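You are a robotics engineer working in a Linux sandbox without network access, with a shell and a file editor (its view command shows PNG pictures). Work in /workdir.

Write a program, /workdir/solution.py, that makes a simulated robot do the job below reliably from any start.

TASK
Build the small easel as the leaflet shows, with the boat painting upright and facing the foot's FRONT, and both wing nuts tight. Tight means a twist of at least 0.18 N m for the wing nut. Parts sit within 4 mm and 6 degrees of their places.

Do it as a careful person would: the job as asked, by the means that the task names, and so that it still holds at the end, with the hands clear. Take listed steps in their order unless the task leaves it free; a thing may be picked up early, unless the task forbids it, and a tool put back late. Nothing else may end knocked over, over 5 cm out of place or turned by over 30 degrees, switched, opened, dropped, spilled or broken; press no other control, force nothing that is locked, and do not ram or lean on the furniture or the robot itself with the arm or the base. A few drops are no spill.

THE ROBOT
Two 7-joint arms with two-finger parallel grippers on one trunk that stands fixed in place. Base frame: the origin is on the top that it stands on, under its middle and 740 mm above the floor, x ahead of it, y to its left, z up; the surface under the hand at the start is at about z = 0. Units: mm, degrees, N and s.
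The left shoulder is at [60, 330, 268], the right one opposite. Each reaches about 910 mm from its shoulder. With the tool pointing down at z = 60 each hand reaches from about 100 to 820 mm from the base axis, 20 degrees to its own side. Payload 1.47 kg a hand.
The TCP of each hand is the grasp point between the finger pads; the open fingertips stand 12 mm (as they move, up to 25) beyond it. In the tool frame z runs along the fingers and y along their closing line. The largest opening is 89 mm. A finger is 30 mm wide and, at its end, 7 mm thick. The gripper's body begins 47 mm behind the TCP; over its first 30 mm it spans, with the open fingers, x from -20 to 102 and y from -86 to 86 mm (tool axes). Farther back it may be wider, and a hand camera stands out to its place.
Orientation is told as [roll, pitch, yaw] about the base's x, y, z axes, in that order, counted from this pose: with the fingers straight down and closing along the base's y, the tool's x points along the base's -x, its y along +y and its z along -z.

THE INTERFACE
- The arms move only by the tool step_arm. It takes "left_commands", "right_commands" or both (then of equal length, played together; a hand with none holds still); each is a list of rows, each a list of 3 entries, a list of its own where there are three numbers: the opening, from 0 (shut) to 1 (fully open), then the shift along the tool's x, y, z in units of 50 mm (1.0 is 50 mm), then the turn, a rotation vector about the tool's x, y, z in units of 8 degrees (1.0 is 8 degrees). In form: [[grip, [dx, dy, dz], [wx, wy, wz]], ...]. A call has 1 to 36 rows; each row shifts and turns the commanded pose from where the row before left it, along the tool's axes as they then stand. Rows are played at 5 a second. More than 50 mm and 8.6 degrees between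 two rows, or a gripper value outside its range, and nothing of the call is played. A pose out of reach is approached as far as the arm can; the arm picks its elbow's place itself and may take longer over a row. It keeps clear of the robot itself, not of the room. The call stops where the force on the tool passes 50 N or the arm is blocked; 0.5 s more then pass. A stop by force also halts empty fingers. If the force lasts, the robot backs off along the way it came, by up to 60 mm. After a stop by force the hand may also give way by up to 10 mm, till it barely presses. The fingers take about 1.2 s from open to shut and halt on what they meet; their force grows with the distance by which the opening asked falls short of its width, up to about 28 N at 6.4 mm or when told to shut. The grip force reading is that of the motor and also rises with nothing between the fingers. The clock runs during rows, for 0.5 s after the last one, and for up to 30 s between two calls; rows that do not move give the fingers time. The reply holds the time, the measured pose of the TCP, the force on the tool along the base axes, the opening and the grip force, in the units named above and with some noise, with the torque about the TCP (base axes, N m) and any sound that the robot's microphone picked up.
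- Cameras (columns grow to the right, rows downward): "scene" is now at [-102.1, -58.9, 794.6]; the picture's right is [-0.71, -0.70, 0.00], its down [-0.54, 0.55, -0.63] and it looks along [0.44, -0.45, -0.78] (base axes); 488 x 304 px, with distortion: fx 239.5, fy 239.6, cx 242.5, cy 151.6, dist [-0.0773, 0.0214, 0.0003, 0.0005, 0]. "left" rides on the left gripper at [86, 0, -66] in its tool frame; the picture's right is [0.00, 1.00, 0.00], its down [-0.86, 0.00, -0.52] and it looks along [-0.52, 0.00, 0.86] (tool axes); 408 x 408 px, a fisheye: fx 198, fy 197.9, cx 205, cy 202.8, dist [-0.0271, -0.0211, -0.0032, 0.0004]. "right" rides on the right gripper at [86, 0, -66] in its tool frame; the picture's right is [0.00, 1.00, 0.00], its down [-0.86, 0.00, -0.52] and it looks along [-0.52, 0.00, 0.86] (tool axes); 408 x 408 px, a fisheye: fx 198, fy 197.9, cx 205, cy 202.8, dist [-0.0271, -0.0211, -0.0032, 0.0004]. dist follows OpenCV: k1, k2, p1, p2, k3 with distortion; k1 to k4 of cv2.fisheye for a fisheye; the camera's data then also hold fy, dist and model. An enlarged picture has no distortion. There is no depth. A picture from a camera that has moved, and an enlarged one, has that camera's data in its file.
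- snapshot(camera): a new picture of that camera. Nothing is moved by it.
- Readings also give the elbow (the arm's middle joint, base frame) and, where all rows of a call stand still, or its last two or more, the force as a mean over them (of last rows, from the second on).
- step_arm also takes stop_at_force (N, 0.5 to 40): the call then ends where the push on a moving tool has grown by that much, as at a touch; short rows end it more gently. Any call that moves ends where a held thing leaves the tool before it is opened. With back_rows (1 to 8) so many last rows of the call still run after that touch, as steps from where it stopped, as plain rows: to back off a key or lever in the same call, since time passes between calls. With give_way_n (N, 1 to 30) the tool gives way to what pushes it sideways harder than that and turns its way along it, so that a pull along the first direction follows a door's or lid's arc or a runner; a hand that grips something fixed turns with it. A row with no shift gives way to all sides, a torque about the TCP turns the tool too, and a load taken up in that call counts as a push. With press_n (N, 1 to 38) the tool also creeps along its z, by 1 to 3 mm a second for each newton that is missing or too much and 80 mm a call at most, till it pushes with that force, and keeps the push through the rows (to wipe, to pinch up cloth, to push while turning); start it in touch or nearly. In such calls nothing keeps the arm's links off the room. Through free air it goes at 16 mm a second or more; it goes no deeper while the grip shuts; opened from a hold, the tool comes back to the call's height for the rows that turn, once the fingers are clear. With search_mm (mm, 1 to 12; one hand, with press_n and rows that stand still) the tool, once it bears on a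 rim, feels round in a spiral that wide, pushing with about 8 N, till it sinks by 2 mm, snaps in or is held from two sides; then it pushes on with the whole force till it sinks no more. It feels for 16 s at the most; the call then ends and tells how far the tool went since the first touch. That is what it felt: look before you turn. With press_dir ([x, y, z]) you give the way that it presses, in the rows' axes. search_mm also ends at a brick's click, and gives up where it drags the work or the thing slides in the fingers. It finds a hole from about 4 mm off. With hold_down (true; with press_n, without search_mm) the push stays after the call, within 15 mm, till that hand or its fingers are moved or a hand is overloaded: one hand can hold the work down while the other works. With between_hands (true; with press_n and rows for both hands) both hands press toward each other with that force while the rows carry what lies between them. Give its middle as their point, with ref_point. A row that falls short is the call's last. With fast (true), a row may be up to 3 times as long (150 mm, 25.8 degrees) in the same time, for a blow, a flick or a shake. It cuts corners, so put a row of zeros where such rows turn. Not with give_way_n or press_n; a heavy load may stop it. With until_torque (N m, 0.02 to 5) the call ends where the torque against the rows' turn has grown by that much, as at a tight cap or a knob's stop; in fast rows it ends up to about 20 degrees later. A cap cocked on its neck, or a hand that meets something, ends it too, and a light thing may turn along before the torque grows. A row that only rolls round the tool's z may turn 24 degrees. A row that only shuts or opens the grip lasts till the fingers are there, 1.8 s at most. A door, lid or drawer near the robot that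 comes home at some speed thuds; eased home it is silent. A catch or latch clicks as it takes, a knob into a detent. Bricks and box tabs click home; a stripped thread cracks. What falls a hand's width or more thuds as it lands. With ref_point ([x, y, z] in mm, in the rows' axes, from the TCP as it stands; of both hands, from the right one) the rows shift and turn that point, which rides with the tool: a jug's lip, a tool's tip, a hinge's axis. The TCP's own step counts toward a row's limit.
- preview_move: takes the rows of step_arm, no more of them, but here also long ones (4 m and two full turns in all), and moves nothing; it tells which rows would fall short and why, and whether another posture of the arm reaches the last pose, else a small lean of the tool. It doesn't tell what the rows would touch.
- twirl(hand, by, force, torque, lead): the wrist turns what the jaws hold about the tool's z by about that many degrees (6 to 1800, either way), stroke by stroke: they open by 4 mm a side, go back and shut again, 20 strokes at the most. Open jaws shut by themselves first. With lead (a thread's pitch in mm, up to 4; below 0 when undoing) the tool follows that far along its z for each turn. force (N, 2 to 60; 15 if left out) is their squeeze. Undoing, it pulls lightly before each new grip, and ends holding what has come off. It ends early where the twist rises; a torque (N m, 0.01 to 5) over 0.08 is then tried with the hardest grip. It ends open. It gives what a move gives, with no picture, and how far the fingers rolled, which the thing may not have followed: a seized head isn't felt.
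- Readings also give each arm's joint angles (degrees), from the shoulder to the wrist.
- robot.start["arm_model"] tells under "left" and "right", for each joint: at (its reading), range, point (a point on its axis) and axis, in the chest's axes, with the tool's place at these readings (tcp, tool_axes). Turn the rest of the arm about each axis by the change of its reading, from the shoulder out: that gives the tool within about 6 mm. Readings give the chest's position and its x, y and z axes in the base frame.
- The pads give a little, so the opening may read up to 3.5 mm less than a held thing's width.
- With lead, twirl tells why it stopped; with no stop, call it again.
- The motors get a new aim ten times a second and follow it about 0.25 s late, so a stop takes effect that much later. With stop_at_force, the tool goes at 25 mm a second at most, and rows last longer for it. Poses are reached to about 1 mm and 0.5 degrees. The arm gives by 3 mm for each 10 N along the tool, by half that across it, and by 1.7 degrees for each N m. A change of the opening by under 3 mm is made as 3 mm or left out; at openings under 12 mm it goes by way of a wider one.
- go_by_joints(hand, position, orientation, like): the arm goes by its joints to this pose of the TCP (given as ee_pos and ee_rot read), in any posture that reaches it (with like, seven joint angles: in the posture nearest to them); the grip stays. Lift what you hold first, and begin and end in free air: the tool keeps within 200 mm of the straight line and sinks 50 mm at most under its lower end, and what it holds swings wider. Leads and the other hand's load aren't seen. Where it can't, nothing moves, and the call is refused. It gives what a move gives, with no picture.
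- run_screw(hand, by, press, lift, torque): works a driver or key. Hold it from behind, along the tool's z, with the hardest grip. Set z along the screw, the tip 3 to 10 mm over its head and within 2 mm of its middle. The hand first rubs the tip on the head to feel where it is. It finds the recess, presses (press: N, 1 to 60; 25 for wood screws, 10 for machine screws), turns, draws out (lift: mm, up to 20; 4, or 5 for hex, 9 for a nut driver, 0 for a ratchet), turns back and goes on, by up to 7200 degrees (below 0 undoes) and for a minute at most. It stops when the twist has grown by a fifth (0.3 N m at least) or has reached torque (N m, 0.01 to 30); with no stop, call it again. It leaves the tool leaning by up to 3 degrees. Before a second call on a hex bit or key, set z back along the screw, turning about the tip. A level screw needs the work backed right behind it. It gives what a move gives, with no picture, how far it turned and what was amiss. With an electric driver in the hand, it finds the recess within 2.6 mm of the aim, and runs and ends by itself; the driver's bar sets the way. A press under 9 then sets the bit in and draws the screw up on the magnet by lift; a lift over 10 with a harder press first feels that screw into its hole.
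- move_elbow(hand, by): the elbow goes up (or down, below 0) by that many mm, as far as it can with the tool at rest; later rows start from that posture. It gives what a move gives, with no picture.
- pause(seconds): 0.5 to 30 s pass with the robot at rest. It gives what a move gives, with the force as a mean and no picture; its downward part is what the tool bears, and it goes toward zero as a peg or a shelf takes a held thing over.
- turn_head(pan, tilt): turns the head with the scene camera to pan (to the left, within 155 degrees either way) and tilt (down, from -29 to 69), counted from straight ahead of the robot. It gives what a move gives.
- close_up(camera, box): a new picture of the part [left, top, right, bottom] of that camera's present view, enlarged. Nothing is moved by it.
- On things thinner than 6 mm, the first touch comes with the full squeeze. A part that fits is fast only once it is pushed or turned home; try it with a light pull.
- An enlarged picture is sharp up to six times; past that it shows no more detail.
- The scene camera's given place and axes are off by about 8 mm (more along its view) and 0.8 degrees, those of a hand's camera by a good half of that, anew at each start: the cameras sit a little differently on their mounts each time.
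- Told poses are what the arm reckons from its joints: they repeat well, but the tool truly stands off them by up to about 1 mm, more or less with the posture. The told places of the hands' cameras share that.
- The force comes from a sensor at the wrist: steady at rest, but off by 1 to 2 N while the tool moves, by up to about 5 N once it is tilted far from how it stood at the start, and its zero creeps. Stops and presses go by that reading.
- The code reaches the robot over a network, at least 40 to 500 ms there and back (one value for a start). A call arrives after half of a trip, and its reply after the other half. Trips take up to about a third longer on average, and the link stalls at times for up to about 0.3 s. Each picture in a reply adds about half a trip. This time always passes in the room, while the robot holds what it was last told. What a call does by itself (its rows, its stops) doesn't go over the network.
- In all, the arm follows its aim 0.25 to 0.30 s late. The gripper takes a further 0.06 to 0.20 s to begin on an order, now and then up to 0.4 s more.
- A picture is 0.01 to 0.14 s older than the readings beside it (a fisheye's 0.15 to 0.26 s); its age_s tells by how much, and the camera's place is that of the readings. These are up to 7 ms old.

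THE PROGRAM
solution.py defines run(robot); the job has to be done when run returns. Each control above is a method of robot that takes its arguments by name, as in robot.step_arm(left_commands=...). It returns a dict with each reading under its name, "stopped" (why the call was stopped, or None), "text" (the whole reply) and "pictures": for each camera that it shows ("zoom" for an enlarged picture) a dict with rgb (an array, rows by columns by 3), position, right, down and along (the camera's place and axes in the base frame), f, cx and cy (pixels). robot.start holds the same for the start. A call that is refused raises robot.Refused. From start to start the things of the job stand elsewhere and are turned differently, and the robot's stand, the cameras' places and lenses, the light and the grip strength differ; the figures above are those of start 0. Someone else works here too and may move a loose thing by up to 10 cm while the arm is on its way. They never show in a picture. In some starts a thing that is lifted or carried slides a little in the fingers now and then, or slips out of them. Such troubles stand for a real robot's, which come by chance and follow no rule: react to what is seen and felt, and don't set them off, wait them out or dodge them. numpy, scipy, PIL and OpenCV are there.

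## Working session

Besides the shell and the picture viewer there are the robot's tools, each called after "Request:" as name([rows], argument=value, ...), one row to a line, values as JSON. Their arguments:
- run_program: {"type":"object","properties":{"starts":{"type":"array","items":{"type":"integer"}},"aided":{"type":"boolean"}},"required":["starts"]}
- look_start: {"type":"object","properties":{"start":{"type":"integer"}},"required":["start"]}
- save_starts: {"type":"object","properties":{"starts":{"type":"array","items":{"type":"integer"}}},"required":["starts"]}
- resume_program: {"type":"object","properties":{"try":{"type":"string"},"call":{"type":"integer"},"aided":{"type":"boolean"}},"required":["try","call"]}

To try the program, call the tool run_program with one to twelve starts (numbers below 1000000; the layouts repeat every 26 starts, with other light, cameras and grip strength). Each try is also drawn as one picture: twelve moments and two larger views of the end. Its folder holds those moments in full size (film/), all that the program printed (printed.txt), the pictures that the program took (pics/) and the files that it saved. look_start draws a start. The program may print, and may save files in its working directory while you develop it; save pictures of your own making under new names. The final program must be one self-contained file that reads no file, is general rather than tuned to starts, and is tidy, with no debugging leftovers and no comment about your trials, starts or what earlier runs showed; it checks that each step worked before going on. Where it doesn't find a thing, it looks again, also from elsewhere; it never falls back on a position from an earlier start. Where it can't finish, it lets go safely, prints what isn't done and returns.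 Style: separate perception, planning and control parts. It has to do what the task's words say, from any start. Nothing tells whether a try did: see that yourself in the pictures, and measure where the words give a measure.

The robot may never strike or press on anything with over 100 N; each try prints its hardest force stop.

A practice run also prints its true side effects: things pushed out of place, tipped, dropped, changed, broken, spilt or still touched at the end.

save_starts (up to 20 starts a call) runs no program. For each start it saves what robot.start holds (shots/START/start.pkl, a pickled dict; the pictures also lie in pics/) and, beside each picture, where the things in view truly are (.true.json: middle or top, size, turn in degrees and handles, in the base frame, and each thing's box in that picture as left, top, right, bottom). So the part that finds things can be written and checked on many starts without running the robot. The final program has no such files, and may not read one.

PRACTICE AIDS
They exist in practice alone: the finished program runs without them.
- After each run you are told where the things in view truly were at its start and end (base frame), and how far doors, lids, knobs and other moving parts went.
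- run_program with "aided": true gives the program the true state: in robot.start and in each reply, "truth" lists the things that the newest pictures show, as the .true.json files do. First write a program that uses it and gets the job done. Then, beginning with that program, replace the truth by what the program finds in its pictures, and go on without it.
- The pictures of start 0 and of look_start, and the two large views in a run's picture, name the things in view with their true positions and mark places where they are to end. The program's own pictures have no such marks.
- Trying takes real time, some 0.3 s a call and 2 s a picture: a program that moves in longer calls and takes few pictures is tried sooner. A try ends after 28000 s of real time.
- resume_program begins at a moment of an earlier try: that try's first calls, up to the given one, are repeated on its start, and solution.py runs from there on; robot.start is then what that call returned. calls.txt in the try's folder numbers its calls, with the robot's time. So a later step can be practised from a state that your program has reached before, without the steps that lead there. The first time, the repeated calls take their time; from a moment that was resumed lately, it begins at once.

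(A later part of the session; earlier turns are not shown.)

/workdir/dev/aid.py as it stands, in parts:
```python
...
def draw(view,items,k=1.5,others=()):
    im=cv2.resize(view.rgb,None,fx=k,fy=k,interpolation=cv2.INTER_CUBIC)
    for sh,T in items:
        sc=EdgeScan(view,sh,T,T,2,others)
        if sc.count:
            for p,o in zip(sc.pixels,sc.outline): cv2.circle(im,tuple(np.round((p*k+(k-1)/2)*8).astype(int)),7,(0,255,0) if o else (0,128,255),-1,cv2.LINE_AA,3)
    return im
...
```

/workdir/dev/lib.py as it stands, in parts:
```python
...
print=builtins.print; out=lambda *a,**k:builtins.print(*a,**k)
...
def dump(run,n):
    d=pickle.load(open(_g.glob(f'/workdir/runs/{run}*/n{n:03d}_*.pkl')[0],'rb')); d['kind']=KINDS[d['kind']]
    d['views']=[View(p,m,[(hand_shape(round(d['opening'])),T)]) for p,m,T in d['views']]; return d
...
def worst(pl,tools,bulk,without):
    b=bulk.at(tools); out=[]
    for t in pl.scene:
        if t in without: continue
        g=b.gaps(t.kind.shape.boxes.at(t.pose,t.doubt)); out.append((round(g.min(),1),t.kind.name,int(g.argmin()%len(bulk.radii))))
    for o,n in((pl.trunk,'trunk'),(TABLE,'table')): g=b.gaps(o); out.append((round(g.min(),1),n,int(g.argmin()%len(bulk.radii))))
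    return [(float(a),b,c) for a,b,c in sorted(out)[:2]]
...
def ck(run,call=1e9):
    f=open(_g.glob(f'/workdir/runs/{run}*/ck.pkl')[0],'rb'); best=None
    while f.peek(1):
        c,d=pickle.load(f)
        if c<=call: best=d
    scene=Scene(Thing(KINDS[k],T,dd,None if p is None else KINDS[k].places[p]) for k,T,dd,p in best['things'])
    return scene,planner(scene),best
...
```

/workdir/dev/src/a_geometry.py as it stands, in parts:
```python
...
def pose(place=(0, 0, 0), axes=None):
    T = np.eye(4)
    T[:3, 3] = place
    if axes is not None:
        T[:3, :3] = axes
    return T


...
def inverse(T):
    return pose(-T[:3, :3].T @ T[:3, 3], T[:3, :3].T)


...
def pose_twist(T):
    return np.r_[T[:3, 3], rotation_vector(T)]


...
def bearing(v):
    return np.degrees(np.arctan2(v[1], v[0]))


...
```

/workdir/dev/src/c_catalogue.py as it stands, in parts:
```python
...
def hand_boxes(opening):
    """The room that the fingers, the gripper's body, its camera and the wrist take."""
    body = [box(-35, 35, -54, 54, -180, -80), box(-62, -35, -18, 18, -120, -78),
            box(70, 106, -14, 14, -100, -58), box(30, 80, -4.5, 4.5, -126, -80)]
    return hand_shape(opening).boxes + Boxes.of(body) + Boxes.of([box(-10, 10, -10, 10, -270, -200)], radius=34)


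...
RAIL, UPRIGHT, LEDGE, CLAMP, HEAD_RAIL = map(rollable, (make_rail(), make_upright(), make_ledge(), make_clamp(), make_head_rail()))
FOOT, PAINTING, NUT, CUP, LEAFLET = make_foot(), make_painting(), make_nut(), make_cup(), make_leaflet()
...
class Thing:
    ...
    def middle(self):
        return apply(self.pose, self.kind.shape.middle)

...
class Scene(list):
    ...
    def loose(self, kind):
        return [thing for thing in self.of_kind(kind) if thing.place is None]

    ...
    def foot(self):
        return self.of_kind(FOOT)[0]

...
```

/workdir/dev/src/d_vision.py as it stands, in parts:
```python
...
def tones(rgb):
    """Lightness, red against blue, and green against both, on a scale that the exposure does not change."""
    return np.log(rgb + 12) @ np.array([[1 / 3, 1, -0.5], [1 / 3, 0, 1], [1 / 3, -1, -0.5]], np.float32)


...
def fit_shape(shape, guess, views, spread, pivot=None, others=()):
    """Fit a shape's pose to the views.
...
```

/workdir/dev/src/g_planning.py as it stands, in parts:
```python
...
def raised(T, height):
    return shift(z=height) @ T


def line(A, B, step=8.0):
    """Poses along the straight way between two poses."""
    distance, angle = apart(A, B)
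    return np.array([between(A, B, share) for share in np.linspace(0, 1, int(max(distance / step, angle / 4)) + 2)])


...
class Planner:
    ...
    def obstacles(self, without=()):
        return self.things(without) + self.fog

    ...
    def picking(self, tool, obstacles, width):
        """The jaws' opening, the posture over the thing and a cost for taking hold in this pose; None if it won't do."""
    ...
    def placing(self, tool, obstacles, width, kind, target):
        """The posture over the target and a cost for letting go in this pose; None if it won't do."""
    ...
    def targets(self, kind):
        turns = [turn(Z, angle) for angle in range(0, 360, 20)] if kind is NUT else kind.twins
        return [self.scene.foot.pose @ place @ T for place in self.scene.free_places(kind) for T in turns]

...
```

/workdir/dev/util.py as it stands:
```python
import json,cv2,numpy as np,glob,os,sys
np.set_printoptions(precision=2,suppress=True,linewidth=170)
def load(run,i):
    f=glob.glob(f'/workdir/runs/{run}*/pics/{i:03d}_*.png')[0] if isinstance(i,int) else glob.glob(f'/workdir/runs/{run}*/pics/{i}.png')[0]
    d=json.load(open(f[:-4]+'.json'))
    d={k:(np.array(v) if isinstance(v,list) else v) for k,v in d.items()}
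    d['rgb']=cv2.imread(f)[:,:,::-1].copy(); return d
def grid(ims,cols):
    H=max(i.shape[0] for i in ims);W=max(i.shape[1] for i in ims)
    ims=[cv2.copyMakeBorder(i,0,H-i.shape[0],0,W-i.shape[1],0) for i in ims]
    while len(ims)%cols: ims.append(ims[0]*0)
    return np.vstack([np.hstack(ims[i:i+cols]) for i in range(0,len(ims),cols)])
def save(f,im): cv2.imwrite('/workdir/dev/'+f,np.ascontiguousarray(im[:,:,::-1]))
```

View /workdir/dev/m.png

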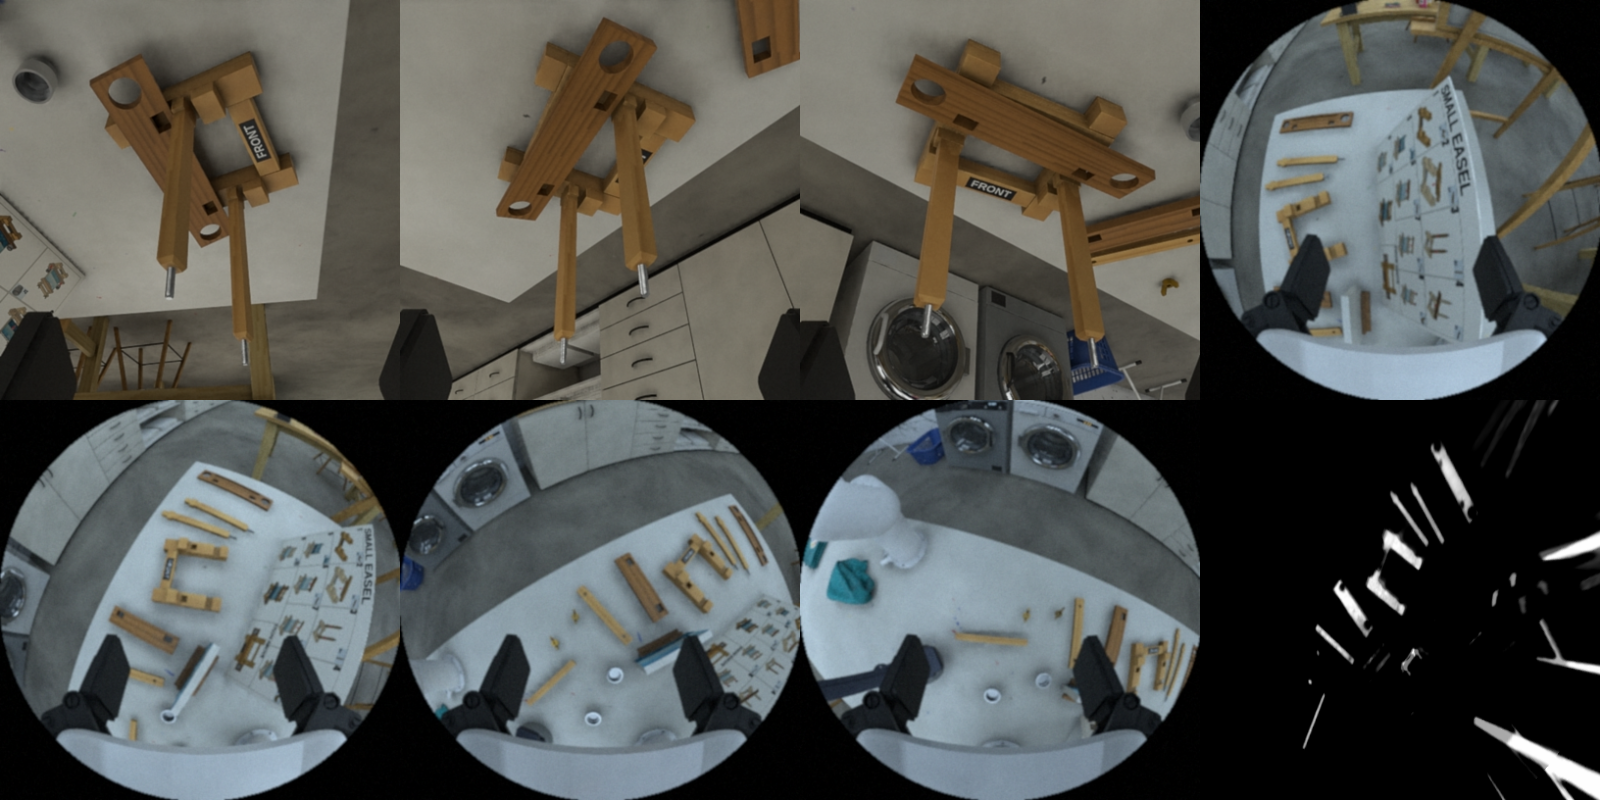

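```bash
cd /workdir/dev; cat > tc.py <<'E'
from lib import *
import glob as _g
def cast(rgb):
    t=tones(rgb[::3,::3].astype(np.float32)).reshape(-1,3); t=t[t[:,0]>np.percentile(t[:,0],60)]
    return np.median(t,0)
rows=[]
for d in sorted(_g.glob('/workdir/runs/05[289]_*')):
    fs=sorted(_g.glob(d+'/pics/*_right.png'),key=lambda f:int(os.path.basename(f).split('_')[0]))
    c=np.array([cast(cv2.imread(f)[:,:,::-1]) for f in fs[:40]])
    print(d.split('/')[-1],os.path.basename(fs[0]),'first',c[0],'over',np.median(c[1:5],0),'range rb',np.percentile(c[:,1],[0,10,90,100]))
E
python tc.py
```

```text
052_start142 000_right.png first [4.97 0.17 0.01] over [5.15 0.16 0.01] range rb [0.15 0.16 0.17 0.18]
052_start143 000_right.png first [4.98 0.12 0.02] over [4.96 0.11 0.02] range rb [0.09 0.1  0.12 0.13]
052_start144 000_right.png first [5.05 0.1  0.02] over [5.09 0.1  0.02] range rb [0.09 0.09 0.11 0.14]
052_start145 000_right.png first [4.95 0.12 0.02] over [4.9  0.11 0.02] range rb [0.09 0.1  0.13 0.14]
052_start146 000_right.png first [4.97 0.12 0.03] over [5.05 0.11 0.02] range rb [0.09 0.1  0.11 0.14]
052_start147 000_right.png first [4.97 0.15 0.02] over [5.02 0.14 0.02] range rb [0.13 0.13 0.15 0.16]
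052_start148 000_right.png first [5.09 0.1  0.03] over [5.17 0.1  0.03] range rb [0.08 0.09 0.1  0.12]
052_start156 000_right.png first [ 5.02  0.06 -0.01] over [ 5.16  0.05 -0.01] range rb [0.05 0.05 0.06 0.09]
058_start149 000_right.png first [4.97 0.13 0.04] over [5.1  0.12 0.03] range rb [0.1  0.11 0.13 0.14]
058_start150 000_right.png first [5.1  0.06 0.02] over [5.19 0.05 0.02] range rb [0.04 0.05 0.06 0.06]
058_start151 000_right.png first [5.09 0.05 0.02] over [5.18 0.05 0.02] range rb [0.03 0.04 0.05 0.06]
058_start152 000_right.png first [5.09 0.02 0.  ] over [5.13 0.01 0.  ] range rb [-0.    0.01  0.02  0.02]
058_start153 000_right.png first [5.05 0.09 0.01] over [5.15 0.08 0.01] range rb [0.07 0.07 0.09 0.1 ]
058_start154 000_right.png first [5.   0.13 0.01] over [5.09 0.12 0.01] range rb [0.1  0.11 0.12 0.13]
058_start155 000_right.png first [4.95 0.1  0.02] over [5.04 0.1  0.02] range rb [0.09 0.09 0.11 0.11]
058_start157 000_right.png first [4.89 0.06 0.02] over [4.95 0.05 0.02] range rb [0.03 0.04 0.06 0.08]
059_start151 000_right.png first [5.09 0.05 0.02] over [5.18 0.05 0.02] range rb [0.04 0.04 0.05 0.06]
059_start158 000_right.png first [4.95 0.11 0.02] over [5.08 0.1  0.02] range rb [0.09 0.09 0.11 0.12]
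059_start159 000_right.png first [5.15 0.05 0.01] over [5.28 0.04 0.01] range rb [0.03 0.04 0.05 0.07]
059_start160 000_right.png first [4.98 0.08 0.03] over [5.01 0.08 0.03] range rb [0.06 0.07 0.09 0.09]
059_start162 000_right.png first [4.98 0.07 0.02] over [5.05 0.07 0.02] range rb [0.06 0.07 0.08 0.11]
059_start163 000_right.png first [5.14 0.08 0.  ] over [5.17 0.07 0.  ] range rb [0.06 0.06 0.08 0.12]
059_start164 000_right.png first [ 5.08 -0.15  0.03] over [ 5.07 -0.16  0.03] range rb [-0.18 -0.17 -0.15 -0.15]
059_start165 000_right.png first [5.01 0.08 0.01] over [5.03 0.07 0.01] range rb [0.05 0.06 0.08 0.08]
059_start166 000_right.png first [4.89 0.08 0.02] over [4.96 0.07 0.02] range rb [0.06 0.06 0.08 0.09]
059_start167 000_right.png first [4.93 0.18 0.02] over [5.05 0.17 0.01] range rb [0.15 0.16 0.18 0.19]
059_start168 000_right.png first [ 4.92  0.11 -0.  ] over [ 5.11  0.09 -0.  ] range rb [0.08 0.09 0.1  0.11]
059_start169 000_right.png first [5.08 0.12 0.02] over [5.14 0.12 0.02] range rb [0.1  0.11 0.12 0.16]
```

```bash
cd /workdir/dev; python - <<'E'
import glob,re
n=0
for d in sorted(glob.glob('/workdir/runs/0[45][0-9]_*')):
    try: L=open(d+'/log.txt').read().splitlines()
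    except FileNotFoundError: continue
    if any('DROP' in l for l in L) or not any('calib' in l for l in L): continue
    n+=1; c=0; last=''
    for l in L:
        m=re.match(r'\[(\d+)\] closed ([\d.]+)',l)
        if m: c=int(m.group(1)); w=m.group(2)
        if re.match(r'\[\d+\] (plan|move)',l): last=l.split()[1]
        m=re.match(r'\[(\d+)\] SETBACK the (.*) is not between the fingers.*\[(.*)\]',l)
        if m: print(d.split('/')[-1],last,m.group(2),w,'calls after closing',int(m.group(1))-c,m.group(3),'|',L[-1][:40])
print(n,'tries')
E
```

```text
043_start41 plan back rail 16.1 calls after closing 1 -33.8, 291.2, 548.0 | Not done: the back rail is not fitted; t
044_start40 plan wing nut 4.0 calls after closing 26  638.6 -241.1  267.8 | Not done: the dipper cup is not fitted; 
044_start41 move wing nut 15.6 calls after closing 0  491.4 -220.8   29.1 | Not done: a wing nut is not tight
044_start41 plan wing nut 4.0 calls after closing 27  623.6 -257.1  269.9 | Not done: a wing nut is not tight
045_start130 move wing nut 0.0 calls after closing 0  604.6 -135.3   35.4 | The easel is built, and both wing nuts a
045_start130 move wing nut 13.3 calls after closing 0  597.1 -139.4   31.3 | The easel is built, and both wing nuts a
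045_start130 move wing nut 11.9 calls after closing 0  587.2 -124.9   28.8 | The easel is built, and both wing nuts a
045_start130 move wing nut 25.2 calls after closing 0  569.7 -118.1   32.5 | The easel is built, and both wing nuts a
046_start136 plan dipper cup 36.8 calls after closing 1 207.3 -29.6  91.9 | The easel is built, and both wing nuts a
052_start142 plan painting 16.0 calls after closing 1  334.3 -177.   175.6 | The easel is built, and both wing nuts a
058_start152 plan upright 20.0 calls after closing 1  803.3 -450.3   76.3 | The easel is built, and both wing nuts a
058_start157 move wing nut 37.4 calls after closing 9 278.1  72.9  34.5 | The easel is built, and both wing nuts a
058_start157 plan head rail 24.2 calls after closing 1 340.5  44.   70.7 | The easel is built, and both wing nuts a
059_start160 plan ledge 6.1 calls after closing 5  609.1 -245.3  310.8 | Not done: the ledge is not fitted; the p
059_start163 plan upright 20.0 calls after closing 1  715.5 -380.5   75.4 | The easel is built, and both wing nuts a
059_start168 plan painting 16.0 calls after closing 1  334.4 -176.2  175.6 | The easel is built, and both wing nuts a
44 tries
```

```bash
cd /workdir/dev; grep -E "plan ledge" -A12 ../runs/058_start151/log.txt | head -14 | cut -c1-200; for d in ../runs/04[4-9]_* ../runs/05[0-9]_*; do awk -v d=$(basename $d) '/plan ledge/{p=1} p&&/closed/{w=$3} p&&w&&/(hold|SLID)#|SETBACK/{print d,w,$0; p=0;w=""}' $d/log.txt 2>/dev/null; done | cut -c1-130 | awk '$2<10'
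```

```text
[306] plan ledge 0.0 0.94 76 [ -7.  60.   0.  51.  -0.  70. -58.] [11. 20.  0. 81. -0. 79. 57.]
[312] sight#28 ledge sup 0.83 n 790 [-0.09 -0.36  0.17 -0.01  0.   -0.03]
[318] sight#29 ledge sup 0.84 n 369 [-0.03  0.23  0.1  -0.01 -0.01 -0.04]
[320] closed 54.1 [-0.6  0.6  1. ] [ 0.26  0.14  0.12  0.02 -0.09 -0.05]
Setback: the arm was stopped on its way: stopped (right hand): the held thing left the tool; the commanded pose is now the measured one.
[322] SETBACK the arm was stopped on its way: stopped (right hand): the held thing left the tool; the commanded pose is now the measured one stopped (right hand): the held thing left the tool; the com
       ledge sup 1.00 merit 0.832 low -8.3 [ 746. -432.    2.] [ 0. -0. -1.]
       ledge sup 1.00 merit 0.831 low -8.3 [ 746. -432.    2.] [ 0. -0. -1.]
       ledge sup 1.00 merit 0.828 low -8.3 [ 746. -432.    2.] [ 0.  0. -1.]
       ledge sup 1.00 merit 0.828 low -8.3 [ 746. -432.    2.] [ 0.  0. -1.]
       ledge sup 0.86 merit 0.657 low -8.3 [ 747. -432.    2.] [-0. -0. -1.]
       ledge sup 1.00 merit 0.835 low -8.5 [ 747. -432.    2.] [ 0.  0. -1.]
       ledge sup 1.00 merit 0.835 low -8.5 [ 747. -432.    2.] [ 0.  0. -1.]
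045_start134 6.1 [329] SLID#29 ledge sup 0.72 n 260 [ 0.15 -0.45  3.77  0.1  -0.1  -0.04]
046_start140 6.0 [361] hold#31 ledge sup 0.90 n 302 [ 0.43 -0.2   0.03  0.01  0.07 -0.01]
059_start160 6.1 [375] SETBACK the ledge is not between the fingers stopped in row 4 (right hand): the held thing left the tool; t
```

```bash
cd /workdir/dev; python - <<'E'
from lib import *
for run,call in(('059_start160',356),('046_start140',340),('045_start134',310)):
    try: scene,pl,c=ck(run,call)
    except Exception as e: print(run,e); continue
    th=scene.loose(LEDGE)[0]; ob=pl.obstacles([th]); print(run,th.middle.round(),bearing(th.pose[:3,0]).round())
    for g in LEDGE.grasps:
        p=pl.picking(th.pose@g.tool,ob,g.width); T=pl.targets(LEDGE)[0]; q=pl.placing(T@g.tool,ob,g.width,LEDGE,T)
        print('  ',g.width,g.cost,p and (p[0],round(p[2],1)),q and (q[0].round(),round(q[1],1)),worst(pl,line(raised(th.pose@g.tool,55),th.pose@g.tool),hand_boxes(g.width+6),[th]),worst(pl,line(raised(T@g.tool,200),T@g.tool),hand_boxes(g.width),[th]))
E
grep -E "move|plan" ../runs/059_start160/log.txt | cut -c1-120
```

```text
059_start160 [ 525. -450.   11.] 140.0
   54 0.0 (76, np.float64(0.0)) None [(2.7, 'table', 0), (8.5, 'leaflet', 3)] [(-0.7, 'upright', 12), (14.4, 'upright', 10)]
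   54 0.0 (76, np.float64(2.9)) None [(2.7, 'table', 4), (9.0, 'leaflet', 7)] [(0.3, 'upright', 12), (14.6, 'upright', 10)]
   6 3 (28, np.float64(0.0)) (array([13., 24.,  0., 73.,  0., 83., 43.]), np.float64(0.2)) [(12.4, 'table', 0), (40.0, 'back rail', 0)] [(3.2, 'upright', 10), (6.3, 'upright', 11)]
   6 3 (28, np.float64(2.8)) (array([  13.,   24.,    0.,   73.,    0.,   83., -137.]), np.float64(1.4)) [(12.4, 'table', 4), (40.0, 'back rail', 0)] [(2.3, 'upright', 10), (7.3, 'upright', 11)]
046_start140 [ 773. -451.   10.] -110.0
   54 0.0 None None [(2.4, 'table', 4), (40.0, 'back rail', 0)] [(0.1, 'upright', 12), (14.5, 'upright', 10)]
   54 0.0 None (array([   9.,   13.,    0.,   91.,    0.,   76., -128.]), np.float64(0.7)) [(2.4, 'table', 0), (40.0, 'back rail', 0)] [(1.0, 'upright', 12), (14.2, 'upright', 10)]
   6 3 (28, np.float64(0.0)) (array([ 8., 18.,  0., 82.,  0., 80., 51.]), np.float64(0.0)) [(12.1, 'table', 4), (40.0, 'back rail', 0)] [(4.1, 'upright', 10), (7.1, 'upright', 11)]
   6 3 (28, np.float64(0.0)) (array([   8.,   18.,    0.,   82.,    0.,   80., -129.]), np.float64(0.2)) [(12.1, 'table', 0), (40.0, 'back rail', 0)] [(3.1, 'upright', 10), (8.0, 'upright', 11)]
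045_start134 [ 525. -450.   10.] 140.0
   54 0.0 (76, np.float64(0.0)) None [(2.6, 'table', 0), (8.1, 'leaflet', 3)] [(-0.1, 'upright', 12), (15.2, 'upright', 10)]
   54 0.0 (76, np.float64(2.9)) (array([  13.,   18.,    0.,   83.,    0.,   79., -137.]), np.float64(1.7)) [(2.6, 'table', 0), (8.6, 'leaflet', 7)] [(0.8, 'upright', 12), (13.8, 'upright', 10)]
   6 3 (28, np.float64(0.0)) (array([13., 24.,  0., 73.,  0., 83., 43.]), np.float64(0.0)) [(12.4, 'table', 0), (40.0, 'back rail', 0)] [(3.8, 'upright', 10), (6.9, 'upright', 11)]
   6 3 (28, np.float64(2.8)) (array([  13.,   24.,    0.,   73.,    0.,   83., -137.]), np.float64(1.2)) [(12.4, 'table', 0), (40.0, 'back rail', 0)] [(2.9, 'upright', 10), (7.8, 'upright', 11)]
[111] move ledge False 2.69 [-13.  59.   0.  55.   8.  52. -28.]
[140] move canvas clamp False 0.08 [ 27.  18.   0. 120.   0.  42.  -9.]
[168] move wing nut False 5.38 [  54.   22.    0.  114.   -0.   44. -158.]
[195] plan back rail 0.0 3.19 38 [ 35. -42.  35. 174.  32.  48.  -3.] [  6.  23.   0. 112.   0.  45.  35.]
[281] plan upright 0 0.64 42 [-11.  40.   0.  91.  50.  39. -93.] [ -9.  24.   0. 108.  74.  53.  60.]
[318] plan upright 0 1.45 42 [ -8.  33.   0. 103.  55.  34. -97.] [ -1.   3.   0. 136.  84.  46.  52.]
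[356] plan ledge 3 3.36 28 [-13.  14.   0. 123.   0.  43.  27.] [13. 24.  0. 73.  0. 83. 43.]
```

```bash
cd /workdir/dev; sed -n '/plan back rail/,/SETBACK the back/p' ../runs/059_start163/log.txt | grep -v "^    \[" | head -24 | cut -c1-150; echo; grep -B8 -A12 "touch 8.94" ../runs/059_start167/log.txt | cut -c1-150; echo; grep -E "move|plan" ../runs/059_start159/log.txt | cut -c1-140
```

```text
[230] plan back rail 0.0 0.19 38 [ 44.  12.   0. 128.  -0.  40.  -8.] [  4.  10.   0. 131.   0.  39.  48.]
[236] sight#10 back rail sup 0.99 n 202 [ 0.52 -0.27 -0.2   0.01 -0.01 -0.15]
[242] sight#11 back rail sup 1.00 n 100 [-0.03 -0.05 -0.05 -0.02  0.02  0.09]
[244] closed 15.9 [ 0.1 -0.3 -0.4] [ 0.22  0.05 -0.28 -0.   -0.09 -0.11]
[256] socket#12 foot sup 0.99 n 480 [ 0.07 -0.1   0.47  0.09  0.01  0.04]
[258] hold#13 back rail sup 0.94 n 51 [-0.55 -0.4   0.07 -0.04  0.01 -0.  ]
[262] down [-0.21  0.42 11.73 -0.04  0.19 -0.05] [-0.1 -0.5 -0.9] [ 0.03  0.07 -0.04] True
[265] hold#14 back rail sup 1.00 n 55 [ 0.15  0.22 -0.01  0.02 -0.01  0.08]
[269] down [-0.55 -0.14 11.04 -0.02 -0.1   0.48] [ 0.3 -0.3 -0.5] [ 0.07  0.04 -0.02] True
[272] SLID#15 back rail sup 0.92 n 48 [ 0.83 -0.24 -1.8  -0.03  0.77  0.12]
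[276] down [-0.09  0.86 10.13  0.06 -0.07 -0.35] [ 0.3 -0.3 -0.5] [0.04 0.05 0.  ] True
[279] SLID#16 back rail sup 0.92 n 55 [ 0.04 -0.4  -0.78 -0.05  1.87  0.07]
[283] down [-0.51 -0.46  9.72  0.01 -0.14  0.08] [ 0.6 -0.1 -0.8] [0.02 0.08 0.  ] True
[286] hold#17 back rail sup 0.88 n 57 [ 0.97  0.39 -0.29  0.04  0.12  0.12]
[290] down [ 0.49  0.3   9.22  0.05 -0.26  0.46] [-0.1 -0.3  0.3] [ 0.01  0.02 -0.01] True
[293] hold#18 back rail sup 0.90 n 58 [ 0.22  0.08 -0.27  0.01  0.2   0.23]
[297] down [-0.95  0.88  9.69 -0.25  0.03 -0.25] [ 0.4 -0.1 -0.2] [0.03 0.05 0.  ] True
[300] hold#19 back rail sup 0.98 n 60 [-0.18 -0.36 -0.25 -0.04  0.2   0.11]
[304] down [ 0.07 -0.96  9.64  0.21 -0.06  0.11] [ 0.1 -0.5  0.5] [ 0.02  0.03 -0.02] True
[307] hold#20 back rail sup 0.91 n 56 [ 0.13 -0.19 -0.23 -0.03  0.18  0.1 ]
[311] down [ 0.02  1.2   9.78  0.18 -0.04  0.  ] [ 0.2 -0.3  0.3] [0.07 0.1  0.01] True
[314] SLID#21 back rail sup 0.91 n 58 [-0.   -0.09 -0.49 -0.02  1.27 -0.13]
[318] down [-0.87 -0.13 10.39 -0.03 -0.11 -0.36] [ 0.7 -0.5 -0.2] [ 0.06  0.06 -0.01] True
[321] hold#22 back rail sup 0.88 n 57 [ 0.57 -0.03 -0.09 -0.01  0.09  0.16]

[393] hold#43 canvas clamp sup 0.98 n 171 [-0.29 -0.56  0.36 -0.01 -0.06 -0.12]
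[397] down [-0.55 -0.52 -0.22 -0.19 -0.06  0.03] [-0.3  0.2  0.1] [-0.03 -0.01  0.02] True
    [(0.93, 0.631, [0.1, 0.1, 0.1]), (0.94, 0.634, [0.0, 0.1, 0.1]), (0.84, 0.533, [-1.1, -1.3, 1.5])]
[398] hold#44 canvas clamp sup 0.93 n 142 [ 0.05 -0.32  0.06 -0.01  0.07  0.01]
[403] sight#45 canvas clamp sup 0.96 n 256 [ 0.64 -0.62 -0.21 -0.03 -0.02  0.02]
[403] confirm True 0.92 0.03
[403] plan head rail 0.0 0.23 46 [ 25.   7.   0. 135.  -0.  38. -10.] [-1. 17.  0. 85. -0. 78. 58.]
[409] sight#46 head rail sup 1.00 n 296 [ 0.38  0.99 -0.12 -0.    0.   -0.02]
[413] touch 8.94 [-0.2  0.3  1. ]
Setback: the fingers met something over the head rail.
[413] SETBACK the fingers met something over the head rail stopped in row 2 (right hand): the force on the tool changed by as much as was asked; the c
doubtful head rail 0.66
final back rail 4 0.9 479 [ 0.2  0.5 -0.1 -0.2 -0.  -0.2] False
final canvas clamp 4 0.92 790 [-0.6 -0.2 -0.1 -0.1  0.1  0.1] False
final ledge 4 0.91 943 [-0.9 -0.7 -0.4 -0.  -0.1  0.1] False
final upright 4 0.78 608 [ 0.1 -0.2  0.3  0.  -0.   0.1] False
final upright 4 0.72 574 [ 0.4 -0.2  0.4  0.  -0.1  0.1] False
final painting 4 0.98 377 [-2.1 -0.5  0.8 -0.3  0.1  0. ] False
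[446] plan head rail 0.0 0.57 46 [ 20.  -7.   0. 152.   0.  35. -12.] [  -1.   17.    0.   85.   -0.   78. -123.]
[454] sight#47 head rail sup 1.00 n 296 [-0.61  0.83  0.16 -0.03  0.04  0.18]
[460] sight#48 head rail sup 1.00 n 148 [-0.03  0.07  0.18 -0.04  0.07 -0.01]

[105] plan back rail 0.0 0.15 38 [ 32.   4.   0. 139.   0.  37.  -5.] [-13.  16.   0. 122.   0.  42.  14.]
[146] plan upright 0 0.26 42 [-24.  49.   0.  75.  43.  52. -97.] [ 18.  31.   0.  94. -35.  99. -36.]
[185] plan upright 0 0.47 42 [-19.  37.   0.  95.  50.  41. -98.] [ 10.  56.   0.  54. -42. 106. -51.]
[224] move ledge True 4.96 [-23.  67.   0.  54.  23.  19. -31.]
[244] plan ledge 0.0 5.52 76 [ -25.   68.    0.   36.    0.   77. -120.] [  -5.    4.    0.  102.    0.   74. -157.]
[281] plan painting 1.0 1.82 38 [ -6. -30.   0. 152.  11.  61.  72.] [-4. 20.  0. 92.  4. 77. 22.]
[322] plan canvas clamp 0.0 0.16 68 [ 15.  13.   0. 126.  -0.  40. -25.] [-6.  7.  0. 98.  0. 75. 22.]
[364] plan head rail 0.0 0.12 46 [ 26.  14.   0. 126.  -0.  40. -13.] [-7.  6.  0. 99.  0. 75. 21.]
[407] plan wing nut 0.0 0.66 26 [ 41.  18.   0. 118.  -0.  44. -15.] [ -4.  -6.   0. 112.   0.  75. -96.]
[521] plan wing nut 0.0 0.81 26 [ 48.  -0.   0. 143.   0.  38.  -7.] [ -9.  20.   0.  78.   0.  81. -82.]
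[661] plan dipper cup 1.0 1.65 59 [ 61.  10.   0. 133. -54.  31. -78.] [ 15.  -2.   0. 141. -44.  46. -64.]
[697] plan dipper cup 1.0 1.76 59 [ 58.  11.   0. 126.  -2.  74.  -2.] [-19.  60.   0.  43.  22.  97.  48.]
```

```bash
cd /workdir/dev; python - <<'E'
from lib import *
run='059_start163'; scene,pl,c=ck(run,258); foot=scene.foot; rail=scene.loose(RAIL)[0]
ims=[]
for n in (13,14,15,17,22):
    d=dump(run,n); v=d['views'][0]
    f=fit_shape(FOOT.shape,foot.pose,[v],[5,5,.5,.1,.1,2],others=[(RAIL.shape,d['fit'])]); print(n,round(f.support,2),f.points,pose_twist(inverse(foot.pose)@f.pose))
    ims.append(draw(v,[(FOOT.shape,foot.pose)],1,[(RAIL.shape,d['fit'])]))
d=dump(run,12); ims+=[draw(v,[(FOOT.shape,foot.pose)],1) for v in d['views'][:3]]
save('m.png',grid(ims,4))
E
```

```text
13 0.98 281 [-0.01  0.01 -0.25  0.01  0.01 -0.01]
14 1.0 102 [-0.46 -0.08  0.03  0.01  0.01 -0.01]
15 1.0 89 [ 0.15  0.1   0.37  0.01  0.03 -0.12]
17 0.99 138 [ 1.59  1.18 -0.34 -0.    0.01 -0.06]
22 1.0 161 [ 3.18  1.37 -0.25 -0.    0.01 -0.15]
```

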